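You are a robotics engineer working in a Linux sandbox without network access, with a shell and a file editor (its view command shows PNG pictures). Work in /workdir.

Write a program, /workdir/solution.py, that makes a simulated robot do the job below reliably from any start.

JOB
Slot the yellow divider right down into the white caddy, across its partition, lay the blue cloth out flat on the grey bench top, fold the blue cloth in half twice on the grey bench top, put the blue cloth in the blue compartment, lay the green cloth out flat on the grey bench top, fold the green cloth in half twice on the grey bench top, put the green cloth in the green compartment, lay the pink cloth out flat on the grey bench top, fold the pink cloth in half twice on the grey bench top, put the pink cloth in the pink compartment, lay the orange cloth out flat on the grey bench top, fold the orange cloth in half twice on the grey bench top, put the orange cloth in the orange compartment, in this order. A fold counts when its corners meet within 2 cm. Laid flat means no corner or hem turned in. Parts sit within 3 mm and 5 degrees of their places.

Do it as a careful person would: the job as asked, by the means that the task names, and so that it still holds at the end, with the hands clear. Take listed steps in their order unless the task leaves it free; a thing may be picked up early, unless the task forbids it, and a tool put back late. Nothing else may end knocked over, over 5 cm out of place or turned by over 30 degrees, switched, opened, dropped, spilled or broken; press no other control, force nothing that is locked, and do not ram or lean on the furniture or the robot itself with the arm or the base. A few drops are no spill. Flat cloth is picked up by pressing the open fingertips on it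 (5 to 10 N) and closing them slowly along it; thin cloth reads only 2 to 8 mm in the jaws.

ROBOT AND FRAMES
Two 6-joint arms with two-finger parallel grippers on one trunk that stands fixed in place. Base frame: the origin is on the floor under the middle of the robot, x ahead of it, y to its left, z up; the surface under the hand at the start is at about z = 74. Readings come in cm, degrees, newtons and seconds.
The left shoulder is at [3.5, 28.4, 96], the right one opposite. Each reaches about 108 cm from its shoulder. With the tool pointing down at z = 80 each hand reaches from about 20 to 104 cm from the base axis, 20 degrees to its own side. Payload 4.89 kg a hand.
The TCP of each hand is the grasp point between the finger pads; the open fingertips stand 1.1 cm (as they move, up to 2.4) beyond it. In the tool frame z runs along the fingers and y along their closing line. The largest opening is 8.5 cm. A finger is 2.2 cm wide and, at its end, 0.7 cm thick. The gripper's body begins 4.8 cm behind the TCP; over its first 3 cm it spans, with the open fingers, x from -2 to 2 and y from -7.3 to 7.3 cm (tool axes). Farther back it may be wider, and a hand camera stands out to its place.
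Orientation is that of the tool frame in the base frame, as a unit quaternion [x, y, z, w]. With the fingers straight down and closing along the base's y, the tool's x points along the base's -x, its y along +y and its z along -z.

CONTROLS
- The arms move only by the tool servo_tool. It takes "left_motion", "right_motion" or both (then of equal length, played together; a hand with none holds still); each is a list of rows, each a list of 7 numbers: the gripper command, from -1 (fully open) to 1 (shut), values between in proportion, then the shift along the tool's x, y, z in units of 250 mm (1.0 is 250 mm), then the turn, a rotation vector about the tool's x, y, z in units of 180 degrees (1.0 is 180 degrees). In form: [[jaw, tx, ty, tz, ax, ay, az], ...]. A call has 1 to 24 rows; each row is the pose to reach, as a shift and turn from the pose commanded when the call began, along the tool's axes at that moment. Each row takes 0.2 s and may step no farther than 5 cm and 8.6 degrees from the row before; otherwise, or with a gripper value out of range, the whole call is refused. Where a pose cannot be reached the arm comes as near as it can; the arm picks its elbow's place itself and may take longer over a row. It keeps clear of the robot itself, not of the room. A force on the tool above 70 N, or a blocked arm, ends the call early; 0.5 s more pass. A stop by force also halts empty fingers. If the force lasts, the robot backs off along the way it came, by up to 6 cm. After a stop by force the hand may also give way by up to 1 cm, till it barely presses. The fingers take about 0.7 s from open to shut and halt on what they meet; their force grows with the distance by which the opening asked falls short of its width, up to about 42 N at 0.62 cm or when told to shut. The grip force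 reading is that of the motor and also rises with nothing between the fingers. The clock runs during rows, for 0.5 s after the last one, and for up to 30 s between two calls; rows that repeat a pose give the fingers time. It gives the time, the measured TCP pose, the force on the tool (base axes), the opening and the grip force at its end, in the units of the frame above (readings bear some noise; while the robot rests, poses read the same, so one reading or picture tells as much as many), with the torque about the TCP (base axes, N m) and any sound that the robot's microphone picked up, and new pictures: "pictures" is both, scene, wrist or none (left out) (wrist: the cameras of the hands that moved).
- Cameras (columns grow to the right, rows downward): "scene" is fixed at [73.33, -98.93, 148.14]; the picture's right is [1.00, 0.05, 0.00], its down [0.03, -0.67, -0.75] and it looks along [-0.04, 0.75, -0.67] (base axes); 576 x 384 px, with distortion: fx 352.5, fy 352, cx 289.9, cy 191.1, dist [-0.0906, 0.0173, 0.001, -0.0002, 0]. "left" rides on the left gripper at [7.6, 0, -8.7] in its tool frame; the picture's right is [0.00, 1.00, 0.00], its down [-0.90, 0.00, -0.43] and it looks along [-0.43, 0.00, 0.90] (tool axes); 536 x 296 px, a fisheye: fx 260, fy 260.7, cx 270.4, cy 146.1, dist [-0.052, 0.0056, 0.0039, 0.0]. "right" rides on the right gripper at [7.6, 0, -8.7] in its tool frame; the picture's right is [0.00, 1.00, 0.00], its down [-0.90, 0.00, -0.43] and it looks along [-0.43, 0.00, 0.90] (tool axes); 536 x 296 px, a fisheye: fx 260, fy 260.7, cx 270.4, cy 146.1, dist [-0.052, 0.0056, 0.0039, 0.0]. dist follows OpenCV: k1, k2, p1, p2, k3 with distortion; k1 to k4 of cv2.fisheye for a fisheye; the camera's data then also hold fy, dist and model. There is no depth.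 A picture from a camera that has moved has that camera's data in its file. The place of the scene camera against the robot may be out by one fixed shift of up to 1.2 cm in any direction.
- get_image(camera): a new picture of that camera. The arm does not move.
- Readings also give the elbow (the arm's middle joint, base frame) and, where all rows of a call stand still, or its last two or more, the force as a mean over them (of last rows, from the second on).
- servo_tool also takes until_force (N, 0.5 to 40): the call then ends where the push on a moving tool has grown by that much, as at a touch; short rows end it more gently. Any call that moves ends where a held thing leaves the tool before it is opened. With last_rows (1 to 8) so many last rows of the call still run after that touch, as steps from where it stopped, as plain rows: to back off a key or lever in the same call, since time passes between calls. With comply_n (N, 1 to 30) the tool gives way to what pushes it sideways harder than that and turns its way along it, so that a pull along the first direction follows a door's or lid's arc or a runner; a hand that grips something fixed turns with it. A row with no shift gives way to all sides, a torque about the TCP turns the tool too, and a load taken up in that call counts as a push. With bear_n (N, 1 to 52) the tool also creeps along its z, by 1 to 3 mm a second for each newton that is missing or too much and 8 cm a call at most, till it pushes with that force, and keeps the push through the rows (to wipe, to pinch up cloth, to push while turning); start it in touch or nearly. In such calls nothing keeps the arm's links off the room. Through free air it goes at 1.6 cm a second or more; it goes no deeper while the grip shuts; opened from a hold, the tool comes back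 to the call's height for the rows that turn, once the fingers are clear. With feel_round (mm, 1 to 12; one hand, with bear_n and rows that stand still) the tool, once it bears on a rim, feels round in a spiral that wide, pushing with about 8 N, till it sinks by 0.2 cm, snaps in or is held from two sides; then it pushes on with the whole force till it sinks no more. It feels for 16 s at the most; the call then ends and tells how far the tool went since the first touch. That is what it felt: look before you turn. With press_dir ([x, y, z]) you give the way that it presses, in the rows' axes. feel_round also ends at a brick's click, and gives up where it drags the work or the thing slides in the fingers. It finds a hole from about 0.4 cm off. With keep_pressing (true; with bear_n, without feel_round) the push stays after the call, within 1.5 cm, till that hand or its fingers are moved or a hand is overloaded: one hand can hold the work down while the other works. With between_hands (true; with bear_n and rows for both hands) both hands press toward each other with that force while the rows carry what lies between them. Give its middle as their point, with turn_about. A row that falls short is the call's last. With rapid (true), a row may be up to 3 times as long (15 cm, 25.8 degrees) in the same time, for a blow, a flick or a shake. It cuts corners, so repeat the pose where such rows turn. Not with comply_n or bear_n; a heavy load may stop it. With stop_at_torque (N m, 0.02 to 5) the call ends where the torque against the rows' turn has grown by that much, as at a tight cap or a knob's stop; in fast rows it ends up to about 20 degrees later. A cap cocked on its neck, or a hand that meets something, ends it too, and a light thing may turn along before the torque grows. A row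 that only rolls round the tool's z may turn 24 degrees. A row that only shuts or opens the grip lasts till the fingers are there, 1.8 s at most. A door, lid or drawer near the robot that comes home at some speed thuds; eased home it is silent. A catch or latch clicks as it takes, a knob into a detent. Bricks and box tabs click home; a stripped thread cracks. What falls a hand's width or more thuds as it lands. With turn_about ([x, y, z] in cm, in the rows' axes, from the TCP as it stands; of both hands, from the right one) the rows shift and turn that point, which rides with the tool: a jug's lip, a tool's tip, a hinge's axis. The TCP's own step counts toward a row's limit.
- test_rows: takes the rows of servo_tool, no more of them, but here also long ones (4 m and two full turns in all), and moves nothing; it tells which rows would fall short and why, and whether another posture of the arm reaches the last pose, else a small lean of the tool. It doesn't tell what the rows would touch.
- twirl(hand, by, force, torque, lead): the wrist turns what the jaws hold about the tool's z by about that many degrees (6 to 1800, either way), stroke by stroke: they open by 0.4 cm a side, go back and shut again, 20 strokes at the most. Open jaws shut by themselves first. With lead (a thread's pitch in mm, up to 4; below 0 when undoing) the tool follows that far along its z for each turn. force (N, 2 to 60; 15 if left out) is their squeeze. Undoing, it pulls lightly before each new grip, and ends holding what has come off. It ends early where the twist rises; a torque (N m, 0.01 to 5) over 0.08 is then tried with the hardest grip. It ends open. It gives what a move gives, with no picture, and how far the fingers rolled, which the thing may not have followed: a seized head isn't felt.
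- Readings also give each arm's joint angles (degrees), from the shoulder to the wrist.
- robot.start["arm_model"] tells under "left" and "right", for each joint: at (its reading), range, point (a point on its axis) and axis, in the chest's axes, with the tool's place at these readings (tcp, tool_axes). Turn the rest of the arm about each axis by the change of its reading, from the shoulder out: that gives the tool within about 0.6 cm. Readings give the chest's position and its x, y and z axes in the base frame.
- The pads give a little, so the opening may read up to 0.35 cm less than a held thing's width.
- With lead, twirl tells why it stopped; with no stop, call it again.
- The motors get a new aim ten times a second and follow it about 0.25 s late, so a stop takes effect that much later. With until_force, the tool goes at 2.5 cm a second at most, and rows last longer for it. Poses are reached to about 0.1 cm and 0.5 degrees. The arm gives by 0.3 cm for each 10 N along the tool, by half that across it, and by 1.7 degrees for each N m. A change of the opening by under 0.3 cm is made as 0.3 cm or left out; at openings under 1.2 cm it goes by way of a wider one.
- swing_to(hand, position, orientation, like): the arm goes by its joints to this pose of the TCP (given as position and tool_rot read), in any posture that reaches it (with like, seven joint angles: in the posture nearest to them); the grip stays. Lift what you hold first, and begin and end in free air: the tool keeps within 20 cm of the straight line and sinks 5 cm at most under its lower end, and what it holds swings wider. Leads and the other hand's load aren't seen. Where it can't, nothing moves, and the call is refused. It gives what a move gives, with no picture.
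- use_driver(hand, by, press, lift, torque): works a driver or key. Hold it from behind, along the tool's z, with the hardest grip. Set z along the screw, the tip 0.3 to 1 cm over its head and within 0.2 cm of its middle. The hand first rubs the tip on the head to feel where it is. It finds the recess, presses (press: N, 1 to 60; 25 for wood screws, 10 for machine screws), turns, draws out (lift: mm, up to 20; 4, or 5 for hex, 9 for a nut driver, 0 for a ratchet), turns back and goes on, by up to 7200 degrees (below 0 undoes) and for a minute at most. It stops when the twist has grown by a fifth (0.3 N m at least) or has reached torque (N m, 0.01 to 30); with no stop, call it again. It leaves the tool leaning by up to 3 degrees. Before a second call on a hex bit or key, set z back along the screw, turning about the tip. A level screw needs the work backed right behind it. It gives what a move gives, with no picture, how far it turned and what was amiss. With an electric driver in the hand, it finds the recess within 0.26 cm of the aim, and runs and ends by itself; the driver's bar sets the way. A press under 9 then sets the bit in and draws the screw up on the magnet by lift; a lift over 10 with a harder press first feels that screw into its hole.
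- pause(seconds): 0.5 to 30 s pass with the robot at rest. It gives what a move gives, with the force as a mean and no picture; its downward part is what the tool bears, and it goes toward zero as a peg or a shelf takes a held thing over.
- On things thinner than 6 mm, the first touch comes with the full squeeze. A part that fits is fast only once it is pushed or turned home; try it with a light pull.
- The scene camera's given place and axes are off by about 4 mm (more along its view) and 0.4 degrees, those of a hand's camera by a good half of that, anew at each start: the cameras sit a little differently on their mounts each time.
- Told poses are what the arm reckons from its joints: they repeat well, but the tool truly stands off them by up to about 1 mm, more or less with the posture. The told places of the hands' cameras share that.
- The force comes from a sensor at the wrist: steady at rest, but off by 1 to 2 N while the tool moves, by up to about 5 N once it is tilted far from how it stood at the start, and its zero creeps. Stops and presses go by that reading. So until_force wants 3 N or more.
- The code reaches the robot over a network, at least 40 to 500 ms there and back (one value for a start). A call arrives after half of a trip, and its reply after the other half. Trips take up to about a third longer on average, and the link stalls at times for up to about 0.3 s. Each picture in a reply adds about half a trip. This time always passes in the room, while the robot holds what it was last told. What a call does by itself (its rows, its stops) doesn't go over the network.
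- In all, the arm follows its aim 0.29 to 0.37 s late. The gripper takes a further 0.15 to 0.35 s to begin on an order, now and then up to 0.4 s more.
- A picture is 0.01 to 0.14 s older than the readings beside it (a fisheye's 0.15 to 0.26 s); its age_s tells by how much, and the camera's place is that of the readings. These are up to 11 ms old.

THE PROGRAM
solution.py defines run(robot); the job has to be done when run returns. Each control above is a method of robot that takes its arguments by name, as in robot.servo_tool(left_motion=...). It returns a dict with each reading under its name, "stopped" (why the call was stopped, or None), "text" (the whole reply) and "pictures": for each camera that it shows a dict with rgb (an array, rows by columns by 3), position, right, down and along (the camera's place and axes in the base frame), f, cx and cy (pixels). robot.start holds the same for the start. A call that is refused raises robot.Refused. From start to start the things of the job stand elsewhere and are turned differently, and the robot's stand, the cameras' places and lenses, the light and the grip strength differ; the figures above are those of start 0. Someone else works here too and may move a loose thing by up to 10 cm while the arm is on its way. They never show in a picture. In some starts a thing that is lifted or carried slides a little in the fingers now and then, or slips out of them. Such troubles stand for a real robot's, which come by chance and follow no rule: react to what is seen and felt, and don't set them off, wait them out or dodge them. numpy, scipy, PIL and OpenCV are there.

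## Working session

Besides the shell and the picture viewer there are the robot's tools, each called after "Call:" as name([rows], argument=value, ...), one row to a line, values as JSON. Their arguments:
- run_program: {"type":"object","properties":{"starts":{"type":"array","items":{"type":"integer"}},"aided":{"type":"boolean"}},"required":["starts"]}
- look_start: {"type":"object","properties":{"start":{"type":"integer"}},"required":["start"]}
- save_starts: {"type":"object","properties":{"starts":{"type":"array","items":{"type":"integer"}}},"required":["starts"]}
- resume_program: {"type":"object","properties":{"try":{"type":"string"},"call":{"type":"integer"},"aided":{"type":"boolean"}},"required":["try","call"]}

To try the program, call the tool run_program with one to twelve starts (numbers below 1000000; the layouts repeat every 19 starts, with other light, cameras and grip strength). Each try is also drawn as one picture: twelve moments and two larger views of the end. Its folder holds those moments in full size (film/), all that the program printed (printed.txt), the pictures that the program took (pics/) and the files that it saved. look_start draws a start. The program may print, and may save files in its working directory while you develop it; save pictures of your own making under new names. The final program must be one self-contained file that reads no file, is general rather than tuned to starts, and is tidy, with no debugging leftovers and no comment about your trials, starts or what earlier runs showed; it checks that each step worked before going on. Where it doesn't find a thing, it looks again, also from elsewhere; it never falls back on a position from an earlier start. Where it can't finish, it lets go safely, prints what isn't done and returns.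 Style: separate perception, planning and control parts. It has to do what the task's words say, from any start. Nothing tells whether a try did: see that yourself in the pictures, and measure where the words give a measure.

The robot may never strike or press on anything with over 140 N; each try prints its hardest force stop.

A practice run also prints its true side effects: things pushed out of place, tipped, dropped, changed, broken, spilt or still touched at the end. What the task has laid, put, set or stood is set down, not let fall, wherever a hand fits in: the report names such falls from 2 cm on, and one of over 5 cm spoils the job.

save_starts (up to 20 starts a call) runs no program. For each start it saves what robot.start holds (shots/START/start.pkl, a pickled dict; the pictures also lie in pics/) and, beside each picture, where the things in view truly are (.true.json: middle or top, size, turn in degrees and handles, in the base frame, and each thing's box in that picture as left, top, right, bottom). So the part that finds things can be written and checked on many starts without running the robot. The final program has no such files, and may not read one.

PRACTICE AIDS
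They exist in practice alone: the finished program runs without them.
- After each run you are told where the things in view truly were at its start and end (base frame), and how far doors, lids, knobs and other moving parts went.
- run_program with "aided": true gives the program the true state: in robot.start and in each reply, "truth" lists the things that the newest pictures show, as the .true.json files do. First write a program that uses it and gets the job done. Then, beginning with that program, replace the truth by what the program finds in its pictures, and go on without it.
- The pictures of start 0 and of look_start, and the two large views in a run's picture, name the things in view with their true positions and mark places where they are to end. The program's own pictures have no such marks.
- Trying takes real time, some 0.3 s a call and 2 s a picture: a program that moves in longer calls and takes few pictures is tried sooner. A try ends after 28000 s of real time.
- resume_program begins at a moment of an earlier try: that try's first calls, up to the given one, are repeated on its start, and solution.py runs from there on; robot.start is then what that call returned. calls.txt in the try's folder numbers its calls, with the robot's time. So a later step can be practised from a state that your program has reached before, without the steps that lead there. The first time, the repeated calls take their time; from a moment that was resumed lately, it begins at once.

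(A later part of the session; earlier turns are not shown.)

```bash
mkdir -p /workdir/src; cd /workdir; cat > src/base0.py <<'EOF'
import time
import numpy as np
import cv2
from scipy.spatial.transform import Rotation as Rot, Slerp

HANDS = ("left", "right")
DOWN = np.diag([-1.0, 1.0, -1.0])

def rz(d): return Rot.from_euler("z", d, degrees=True).as_matrix()
def ry(d): return Rot.from_euler("y", d, degrees=True).as_matrix()
def rx(d): return Rot.from_euler("x", d, degrees=True).as_matrix()
def tool(yaw=0.0, lean=0.0, roll=0.0):
    """lean>0: fingers point forward (away from camera side)"""
    return rz(yaw) @ ry(-lean) @ rx(roll) @ DOWN
def jaw_of(w): return float(np.clip(1 - 2 * w / 8.5, -1, 1))

class Arms:
    def __init__(s, robot):
        s.robot = robot; s.r = robot.start
        s.jaw = {h: (-1.0 if s.r[h + "_gripper_width"] > 8 else 1.0 if s.r[h + "_gripper_width"] < 1.0 else jaw_of(s.r[h + "_gripper_width"])) for h in HANDS}
        s.t0 = time.time(); s.truth = {}
        s.note(robot.start)
    def note(s, r):
        t = r.get("truth")
        if t:
            if isinstance(t, dict): t = t.get("things", t)
            for x in t: s.truth[x["name"]] = x
    def pos(s, h): return np.array(s.r[h + "_position"], float)
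    def rot(s, h): return Rot.from_quat(s.r[h + "_tool_rot"]).as_matrix()
    def log(s, tag):
        r = s.r
        print(f"[{time.time()-s.t0:.0f}s t={r['clock']}] {tag} stop={r['stopped']}", *[f"\n     {h[0]}: p={r[h+'_position']} F={r[h+'_contact_force']} w={r[h+'_gripper_width']} g={r[h+'_grip_force']}" for h in HANDS])
    def play(s, paths, **kw):
        n = max(len(p) for p in paths.values())
        paths = {h: list(p) + [p[-1]] * (n - len(p)) for h, p in paths.items()}
        pics = kw.pop("pictures", None)
        for i in range(0, n, 24):
            args = dict(kw)
            if pics and i + 24 >= n: args["pictures"] = pics
            for h, path in paths.items():
                p0, R0 = s.pos(h), s.rot(h); rows = []
                for p, R, j in path[i:i + 24]:
                    rows.append([float(j), *map(float, R0.T @ (p - p0) / 25), *map(float, Rot.from_matrix(R0.T @ R).as_rotvec() / np.pi)])
                    s.jaw[h] = j
                args[h + "_motion"] = rows
            s.r = s.robot.servo_tool(**args); s.note(s.r)
            if s.r["stopped"]: break
        return s.r
    def move(s, step=4.5, turn=8.0, hold=0, rows=None, **kw):
        goals = {h: kw.pop(h) for h in HANDS if h in kw}
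        goals = {h: (g if isinstance(g, list) else [g]) for h, g in goals.items()}
        cur = {h: (s.pos(h), s.rot(h), s.jaw[h]) for h in goals}
        paths = {h: [] for h in goals}
        for k in range(max(len(g) for g in goals.values())):
            nxt = {}; n = 1
            for h, g in goals.items():
                w = tuple(g[min(k, len(g) - 1)]) + (None, None)
                nxt[h] = (cur[h][0] if w[0] is None else np.array(w[0], float), cur[h][1] if w[1] is None else w[1], cur[h][2] if w[2] is None else w[2])
                n = max(n, int(np.ceil(np.linalg.norm(nxt[h][0] - cur[h][0]) / step)), int(np.ceil(np.degrees(Rot.from_matrix(cur[h][1].T @ nxt[h][1]).magnitude()) / turn)))
            n = max(n, rows or 1)
            for h in goals:
                rv = Rot.from_matrix(cur[h][1].T @ nxt[h][1]).as_rotvec()
                for t in np.arange(1, n + 1) / n:
                    paths[h].append((cur[h][0] + t * (nxt[h][0] - cur[h][0]), cur[h][1] @ Rot.from_rotvec(rv * t).as_matrix(), cur[h][2] + t * (nxt[h][2] - cur[h][2]) if rows else nxt[h][2]))
            cur = nxt
        for h in goals: paths[h] += [paths[h][-1]] * hold
        return s.play(paths, **kw)
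    def look(s, cam):
        r = s.robot.get_image(camera=cam); s.note(r)
        return r["pictures"][cam]
EOF
cat > src/e1.py <<'EOF'

def run(robot):
    a = Arms(robot)
    print(type(robot.start.get("truth")), str(robot.start.get("truth"))[:1500])
    c = np.array(a.truth["white cloth caddy"]["centre"])
    b = np.array(a.truth["blue cloth"]["centre"])
    a.move(right=((c[0]+3, c[1]+5, 100), tool(0, -25)), left=((b[0]+3, b[1], 90), tool(0, -25)), pictures="wrist"); a.log("over")
    print(a.r["text"])
    a.move(right=((c[0]-14, c[1], 82), tool(0, -20)), pictures="wrist"); a.log("near guide")
    a.move(right=((c[0], c[1], 82), tool(0, 0)), pictures="wrist"); a.log("mid")
    a.move(right=((c[0]+15, c[1], 82), tool(0, 0)), pictures="wrist"); a.log("far")
    a.move(left=((b[0], b[1], 82), tool(0, 0), jaw_of(5))); a.log("above")
    a.move(left=((b[0], b[1], 75), None), until_force=5); a.log("touch")
    print(a.r["text"])
    a.move(left=(None, None, 1), rows=6, bear_n=6); a.log("shut")
    print(a.r["text"])
    a.move(left=((b[0]+5, b[1]-10, 110), None), right=((60, -15, 100), tool(90, 65)), pictures="both"); a.log("lift")
    print(a.truth["blue cloth"])
    robot.pause(seconds=2); a.look("right"); a.log("pause")
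    print(a.truth["blue cloth"])
EOF
cat src/base0.py src/e1.py > solution.py
```

```text
(no output)
```

Call:
run_program(starts=[0], aided=true)

```text
start 0: the program ran to its end; ended at 26 s after 10 calls; force stops 0; side effects: cloth blue is still touched; picture: runs/002_start0/film.png
truly, at the start (base frame, cm): yellow divider middle [64.0, -21.0, 77.2], turned -90.0 degrees; blue cloth middle [54.8, 20.2, 75.8], its own corners [[59.8, 21.9, 74.1], [52.1, 24.3, 74.1], [45.1, 11.2, 74.3], [65.0, 14.9, 74.1]], 36% lying open; grey bench top top [70.0, -12.7, 74.0], turned -90.0 degrees; blue compartment top [55.6, -33.6, 74.4], turned -90.0 degrees; green cloth middle [74.4, 30.7, 75.7], its own corners [[78.0, 31.1, 74.1], [74.8, 24.8, 74.1], [80.7, 28.3, 77.3], [77.4, 41.4, 74.1]], 24% lying open; green compartment top [55.6, -50.4, 74.4], turned -90.0 degrees; pink cloth middle [86.8, 13.5, 75.4], its own corners [[82.6, 21.9, 74.1], [83.2, 12.2, 74.1], [92.4, 2.2, 74.1], [97.4, 11.3, 74.5]], 29% lying open; pink compartment top [72.4, -33.6, 74.4], turned -90.0 degrees; orange cloth middle [86.2, -12.5, 75.5], its own corners [[84.2, -3.5, 74.1], [90.4, -11.4, 74.1], [91.0, -22.7, 74.5], [74.4, -9.6, 74.1]], 38% lying open; orange compartment top [72.4, -50.4, 74.4], turned -90.0 degrees; white cloth caddy middle [64.0, -42.0, 76.0], turned -90.0 degrees; divider stand middle [64.0, -21.0, 75.1], turned -90.0 degrees
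truly, at the end (base frame, cm): yellow divider middle [64.0, -21.0, 77.2], turned -90.0 degrees; blue cloth middle [58.9, 10.0, 102.1], its own corners [[64.1, 9.1, 95.5], [53.5, 11.8, 93.5], [55.6, 5.5, 93.8], [67.0, 6.4, 101.8]], 15% lying open; grey bench top top [70.0, -12.7, 74.0], turned -90.0 degrees; blue compartment top [55.6, -33.6, 74.4], turned -90.0 degrees; green cloth middle [74.4, 30.7, 75.7], its own corners [[78.0, 31.1, 74.1], [74.8, 24.8, 74.1], [80.7, 28.3, 77.3], [77.4, 41.4, 74.1]], 24% lying open; green compartment top [55.6, -50.4, 74.4], turned -90.0 degrees; pink cloth middle [86.8, 13.5, 75.4], its own corners [[82.6, 21.9, 74.1], [83.2, 12.2, 74.1], [92.4, 2.2, 74.1], [97.4, 11.3, 74.5]], 29% lying open; pink compartment top [72.4, -33.6, 74.4], turned -90.0 degrees; orange cloth middle [86.2, -12.5, 75.5], its own corners [[84.2, -3.5, 74.1], [90.4, -11.4, 74.1], [91.0, -22.7, 74.5], [74.4, -9.6, 74.1]], 38% lying open; orange compartment top [72.4, -50.4, 74.4], turned -90.0 degrees; divider stand middle [64.0, -21.0, 75.1], turned -90.0 degrees; white cloth caddy middle [64.0, -42.0, 76.0], turned -90.0 degrees
0.001, 1.0, -0.003, 0.001]
right_contact_force: [-0.2, 0.4, 0.1]
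right_ft_torque: [-0.06, -0.05, 0.0]
right_gripper_width: 8.52
right_grip_force: 0.1
right_joint angles: [-10.5, 42.4, 0.0, 80.3, 122.9, 90.3, -10.4]
right_elbow: [34.31, -46.52, 127.37]
left joints allow a turn about the tool's z of: [180.0, -160.0]
chest position: [0.0, -0.02, 95.99]
chest axes: [[1.0, 0.0, 0.0], [0.0, 1.0, 0.0001], [0.0, -0.0001, 1.0]]
stopped in row 2 (left hand): the force on the tool changed by as much as was asked; the commanded pose now lies on the row's line, as far along as the tool got
[27s t=18.1] shut stop=None 
     l: p=[54.82, 20.19, 76.83] F=[-0.6, -0.5, 6.9] w=0.32 g=37.5 
     r: p=[78.91, -42.01, 82.0] F=[-0.3, 0.3, -0.3] w=8.52 g=0.0
clock: 18.1
left_position: [54.82, 20.19, 76.83]
left_tool_rot: [-0.001, 1.0, -0.002, 0.002]
left_contact_force: [-0.6, -0.5, 6.9]
left_mean force: [-0.08, 0.38, 7.08]
left_ft_torque: [0.1, 0.11, -0.01]
left_gripper_width: 0.32
left_grip_force: 37.5
left_joint angles: [9.5, 27.9, 0.0, 118.4, 146.4, 89.8, 9.5]
left_elbow: [25.51, 37.99, 133.59]
right_position: [78.91, -42.01, 82.0]
right_tool_rot: [0.001, 1.0, -0.003, 0.001]
right_contact_force: [-0.3, 0.3, -0.3]
right_mean force: [-0.37, 0.38, -0.01]
right_ft_torque: [-0.06, -0.06, 0.0]
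right_gripper_width: 8.52
right_grip_force: 0.0
right_joint angles: [-10.5, 42.4, 0.0, 80.3, 122.9, 90.3, -10.4]
right_elbow: [34.31, -46.52, 127.37]
left joints allow a turn about the tool's z of: [180.0, -160.0]
chest position: [-0.01, -0.01, 95.99]
chest axes: [[1.0, 0.0, 0.0002], [0.0, 1.0, 0.0001], [-0.0002, -0.0001, 1.0]]
[43s t=22.0] lift stop=None 
     l: p=[59.85, 10.15, 109.69] F=[-0.5, -1.0, -0.6] w=0.32 g=36.9 
     r: p=[60.04, -15.05, 100.03] F=[-0.3, 1.6, 2.1] w=8.52 g=0.1
{'name': 'blue cloth', 'centre': [58.9, 9.9, 102.1], 'corners': [[57.3, 16.9, 96.4], [52.4, 5.5, 103.1], [67.0, 6.5, 101.7], [59.5, 16.4, 97.1]], 'top_z': 110.2, 'own_corners': [[64.2, 9.3, 95.5], [53.5, 11.4, 93.4], [56.1, 5.3, 93.8], [67.0, 6.5, 101.7]], 'lies_open': 0.15}
[50s t=22.0] pause stop=None 
     l: p=[59.85, 10.15, 109.69] F=[-0.5, -1.0, -0.6] w=0.32 g=36.9 
     r: p=[60.04, -15.05, 100.03] F=[-0.3, 1.6, 2.1] w=8.52 g=0.1
{'name': 'blue cloth', 'centre': [58.9, 10.0, 102.1], 'corners': [[53.6, 12.1, 93.5], [52.0, 6.1, 103.1], [67.0, 6.4, 101.8], [60.0, 16.4, 97.1]], 'top_z': 110.3, 'own_corners': [[64.0, 9.2, 95.5], [53.6, 12.1, 93.5], [55.4, 5.7, 93.7], [67.0, 6.4, 101.8]], 'lies_open': 0.15}
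```

```bash
cd /workdir; ls
```

```text
pics
runs
shots
solution.py
src
start0
v
```

```bash
cd /workdir; ls -R runs; cat runs/002_start0/calls.txt; grep -E "^\[" runs/002_start0/printed.txt; cat > mont.py <<'EOF'
import sys,cv2,numpy as np,os
def mont(fs,out,cols=2,sc=1.5):
    ims=[]
    for f in fs:
        im=cv2.imread(f) if isinstance(f,str) else f
        im=cv2.resize(im,None,fx=sc,fy=sc,interpolation=cv2.INTER_CUBIC if sc>1 else cv2.INTER_AREA)
        if isinstance(f,str): cv2.putText(im,os.path.basename(f)[:-4],(3,14),0,0.5,(0,255,255),1)
        ims.append(im)
    H=max(i.shape[0] for i in ims);W=max(i.shape[1] for i in ims)
    rows=(len(ims)+cols-1)//cols
    M=np.zeros((rows*H,cols*W,3),np.uint8)
    for k,i in enumerate(ims): M[k//cols*H:k//cols*H+i.shape[0],k%cols*W:k%cols*W+i.shape[1]]=i
    cv2.imwrite(out,M)
if __name__=='__main__':
    mont(sys.argv[4:],sys.argv[1],int(sys.argv[2]),float(sys.argv[3]))
EOF
python3 mont.py v/a.png 2 1.6 $(ls runs/002_start0/pics/*.png | grep -v 000_)
```

```text
runs:
002_start0

runs/002_start0:
calls.txt
film
film.png
pics
printed.txt
solution.py

runs/002_start0/film:
00_0s.png
01_0s.png
02_6s.png
03_6s.png
04_6s.png
05_14s.png
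06_14s.png
07_22s.png
08_22s.png
09_22s.png
10_26s.png
11_26s.png

runs/002_start0/pics:
000_left.json
000_left.png
000_right.json
000_right.png
000_scene.json
000_scene.png
001_left.json
001_left.png
001_right.json
001_right.png
002_right.json
002_right.png
003_right.json
003_right.png
005_right.json
005_right.png
010_left.json
010_left.png
010_right.json
010_right.png
010_scene.json
010_scene.png
012_right.json
012_right.png
1 1.9 s servo_tool
2 4.5 s servo_tool
3 6.5 s servo_tool
4 8.5 s servo_tool
5 10.5 s servo_tool
6 14.1 s servo_tool
7 18.1 s servo_tool
8 22.0 s servo_tool
9 25.4 s pause
10 25.8 s get_image
[3s t=1.9] over stop=None 
[6s t=4.5] near guide stop=None 
[8s t=6.5] mid stop=None 
[10s t=8.5] far stop=None 
[11s t=10.5] above stop=None 
[17s t=14.1] touch stop=stopped in row 2 (left hand): the force on the tool changed by as much as was asked; the commanded pose now lies on the row's line, as far along as the tool got 
[27s t=18.1] shut stop=None 
[43s t=22.0] lift stop=None 
[50s t=22.0] pause stop=None 
```

View /workdir/v/a.png

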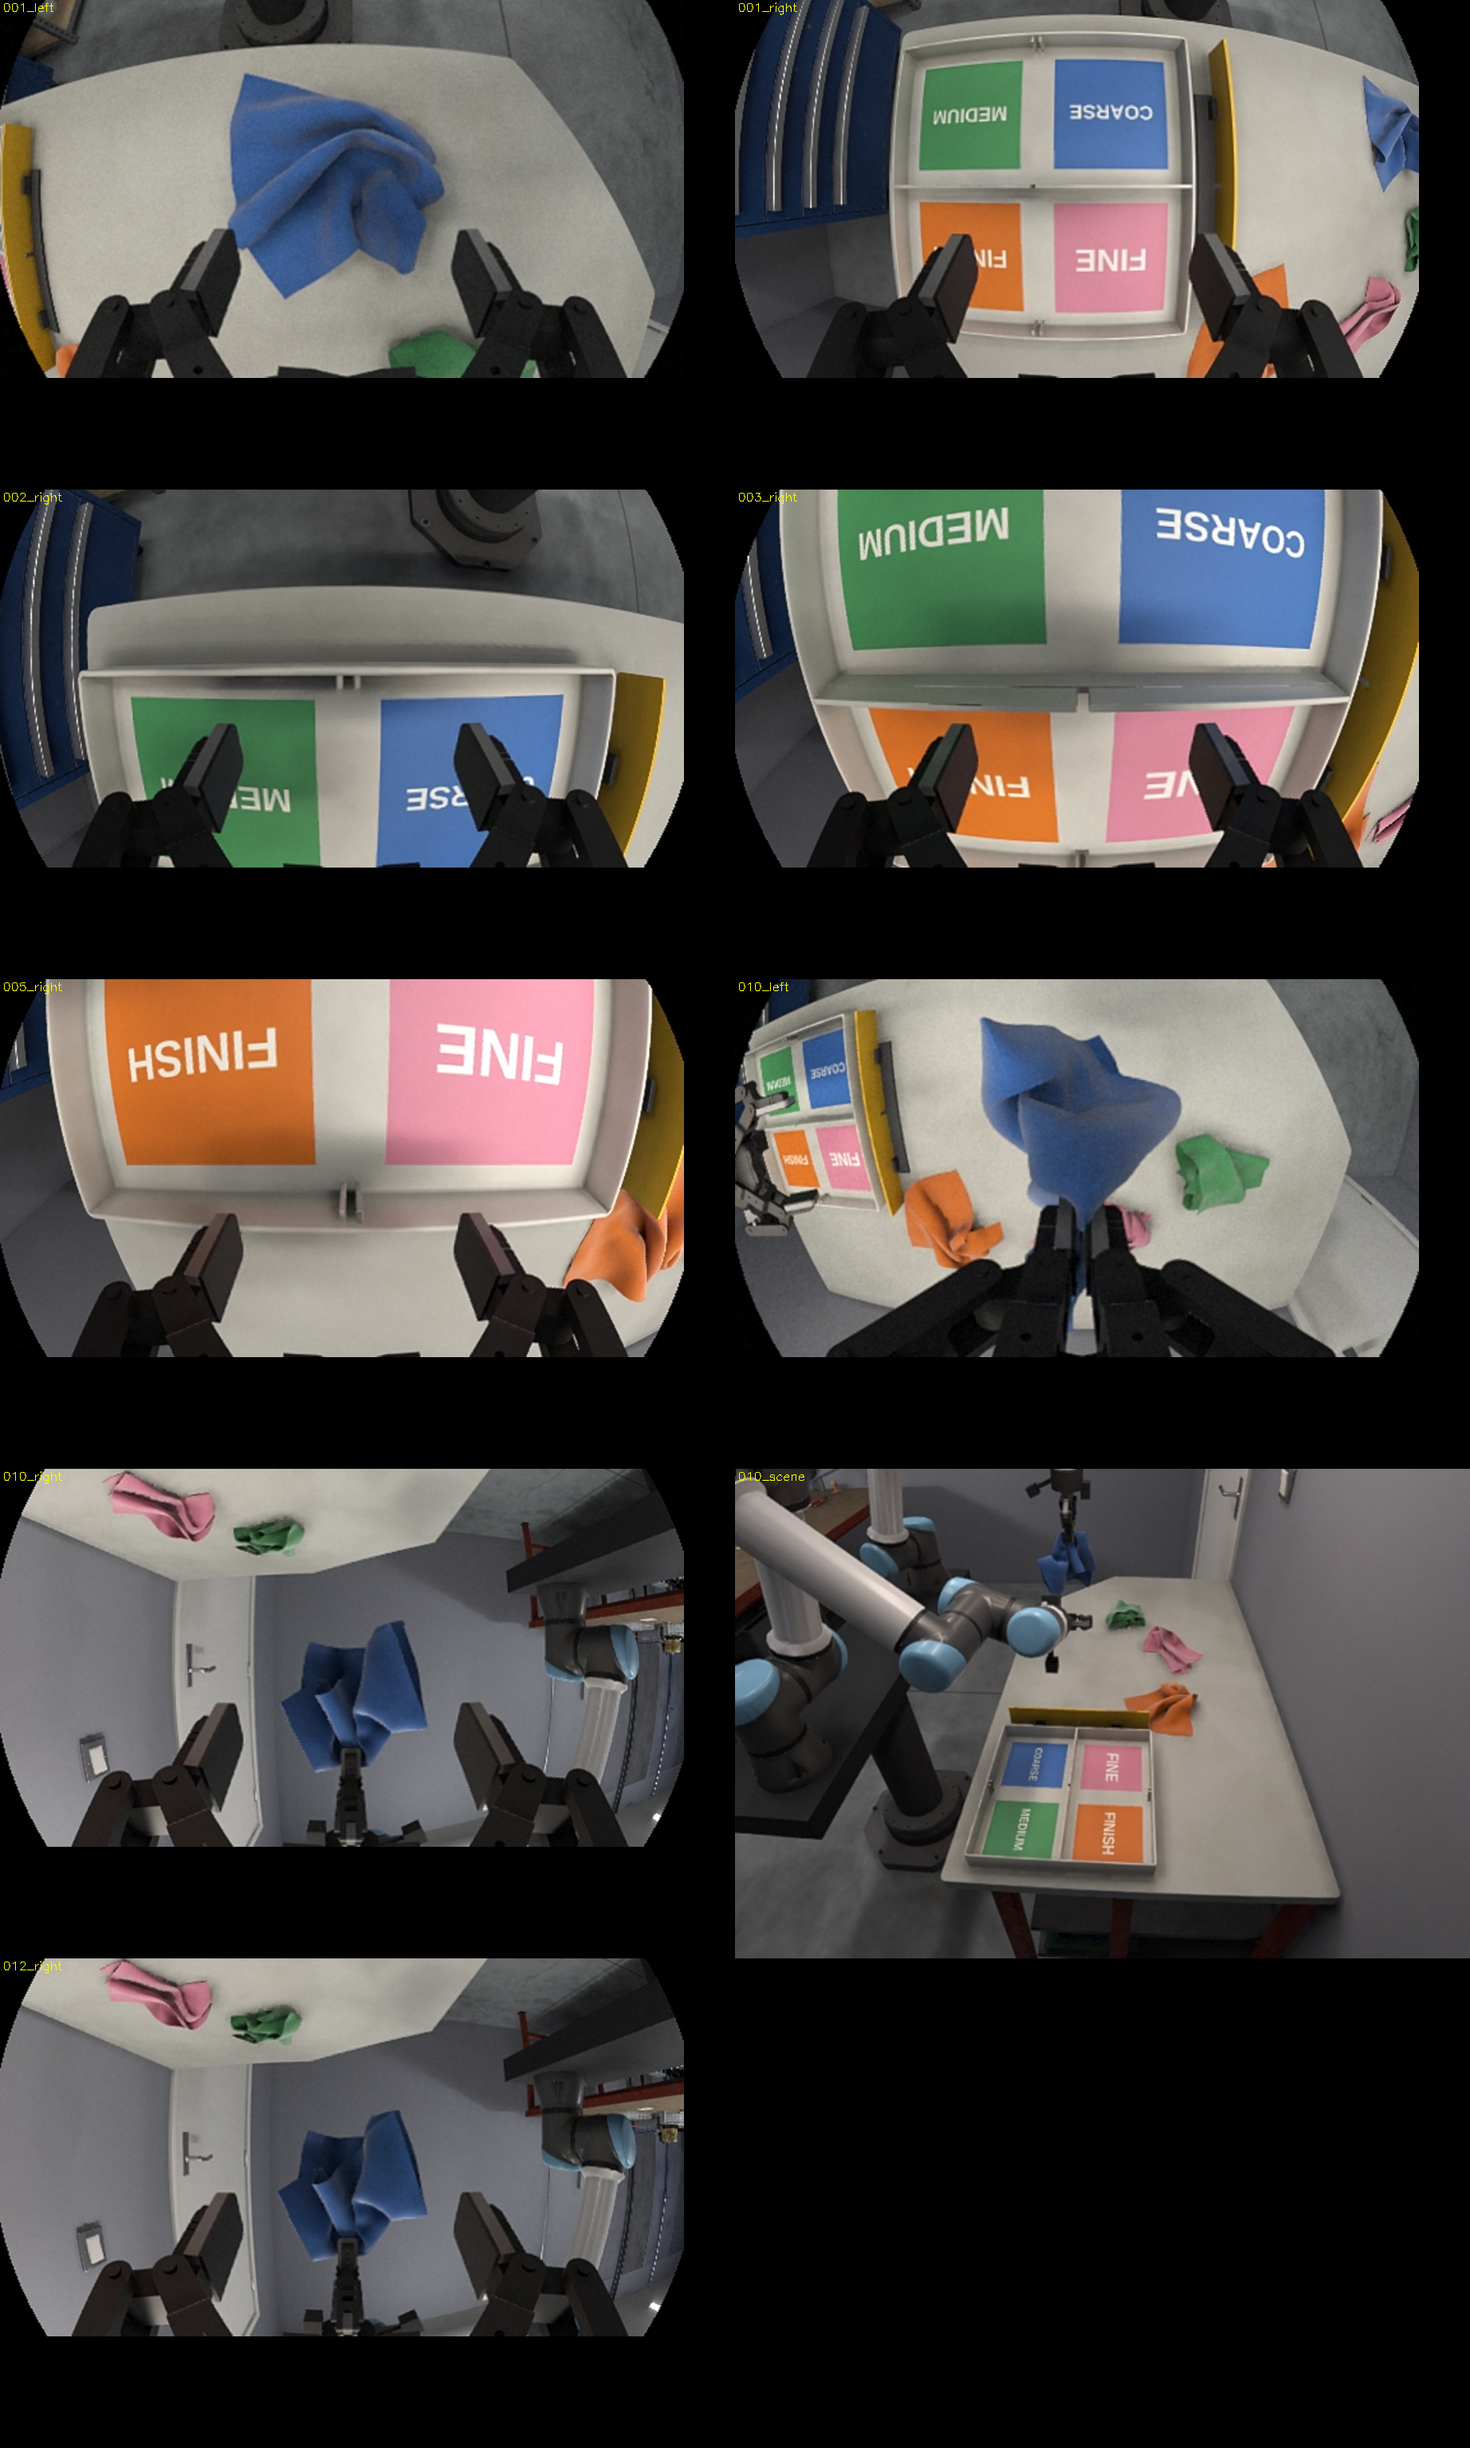

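```bash
cd /workdir; cat >> src/base0.py <<'EOF'

STARTX = [60.94,59.24,64.31,54.21,54.8,67.3,53.87,69.08,70.52,69.14,61.25,53.31,63.98,52.37,52.33,67.05,62.49,53.88,66.24]
def which(robot): return int(np.argmin(np.abs(np.array(STARTX) - robot.start["left_position"][0])))
def unit(v): v = np.array(v, float); return v / np.linalg.norm(v)
def ang(v): return np.degrees(np.arctan2(v[1], v[0]))
def wrap(a, p=360, c=0): return (a - c + p / 2) % p - p / 2 + c
def P(xy, z): return np.array([xy[0], xy[1], z], float)
def show(a, name="blue cloth"):
    t = a.truth[name]; print("   ", name, t["own_corners"], t["lies_open"], t["top_z"], t["centre"])
EOF
cat > src/e2.py <<'EOF'

def run(robot):
    a = Arms(robot); s = which(robot); print("start", s, time.time())
    var = {0: "bis", 2: "perp", 5: "edge_n", 10: "edge_t"}[s]
    cs = np.array(a.truth["blue cloth"]["own_corners"])[:, :2]
    ex = a.truth["grey bench top"]["top"][0] - 27
    # inward bisector headings
    g = {"right": (cs[2], 33.0), "left": (cs[3], 178.0)}
    end = {"right": 135.0, "left": -135.0}
    yaw = {}; pt = {}; yend = {}
    for h, (c, b) in g.items():
        sg = 1 if h == "right" else -1
        off = {"bis": 0, "perp": 90, "edge_n": 45 * sg, "edge_t": -45 * sg}[var]
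        d = {"bis": 1.3, "perp": 2.0, "edge_n": 1.8, "edge_t": 1.8}[var]
        turn = wrap(end[h] - b)
        yaw[h] = wrap(b + off - 90, 180, -turn / 2 + 20 * sg); yend[h] = yaw[h] + turn
        pt[h] = c + d * np.array([np.cos(np.radians(b)), np.sin(np.radians(b))])
    print(yaw, yend)
    w = jaw_of(3.5)
    a.move(**{h: [(P(pt[h], 84), tool(yaw[h]), w), (P(pt[h], 77.2),)] for h in HANDS}, pictures="wrist"); a.log("above")
    a.move(**{h: (P(pt[h], 76.3),) for h in HANDS}, rows=2); a.log("press")
    a.move(**{h: (None, None, 1) for h in HANDS}, rows=6, bear_n=7, pictures="wrist"); a.log("shut"); show(a)
    a.move(**{h: (P(pt[h], 95),) for h in HANDS}, pictures="wrist"); a.log("lift"); show(a)
    a.move(left=((ex - 3, 13, 106), tool(yend["left"])), right=((ex - 3, -9, 106), tool(yend["right"])), pictures="both"); a.log("hang"); show(a)
    a.move(left=((ex - 3, 17, 106),), right=((ex - 3, -13, 106),), until_force=3, rows=16, pictures="both"); a.log("stretch"); show(a)
    yl, yr = a.pos("left")[1] - 0.4, a.pos("right")[1] + 0.4
    a.move(left=[((ex - 5, yl, 79),), ((ex + 31, yl, 77),)], right=[((ex - 5, yr, 79),), ((ex + 31, yr, 77),)], step=3.5, pictures="both"); a.log("drag"); show(a)
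    a.move(**{h: (None, None, w) for h in HANDS}, rows=3); a.log("open")
    a.move(left=[((ex + 31, yl, 84),), ((ex + 25, 5, 108), tool(0, -13), -1)], right=[((ex + 31, yr, 84),), ((ex + 20, -25, 108), tool(0, -13), -1)], pictures="both"); a.log("look"); show(a)
    print(time.time())
EOF
cat src/base0.py src/e2.py > solution.py
```

```text
(no output)
```

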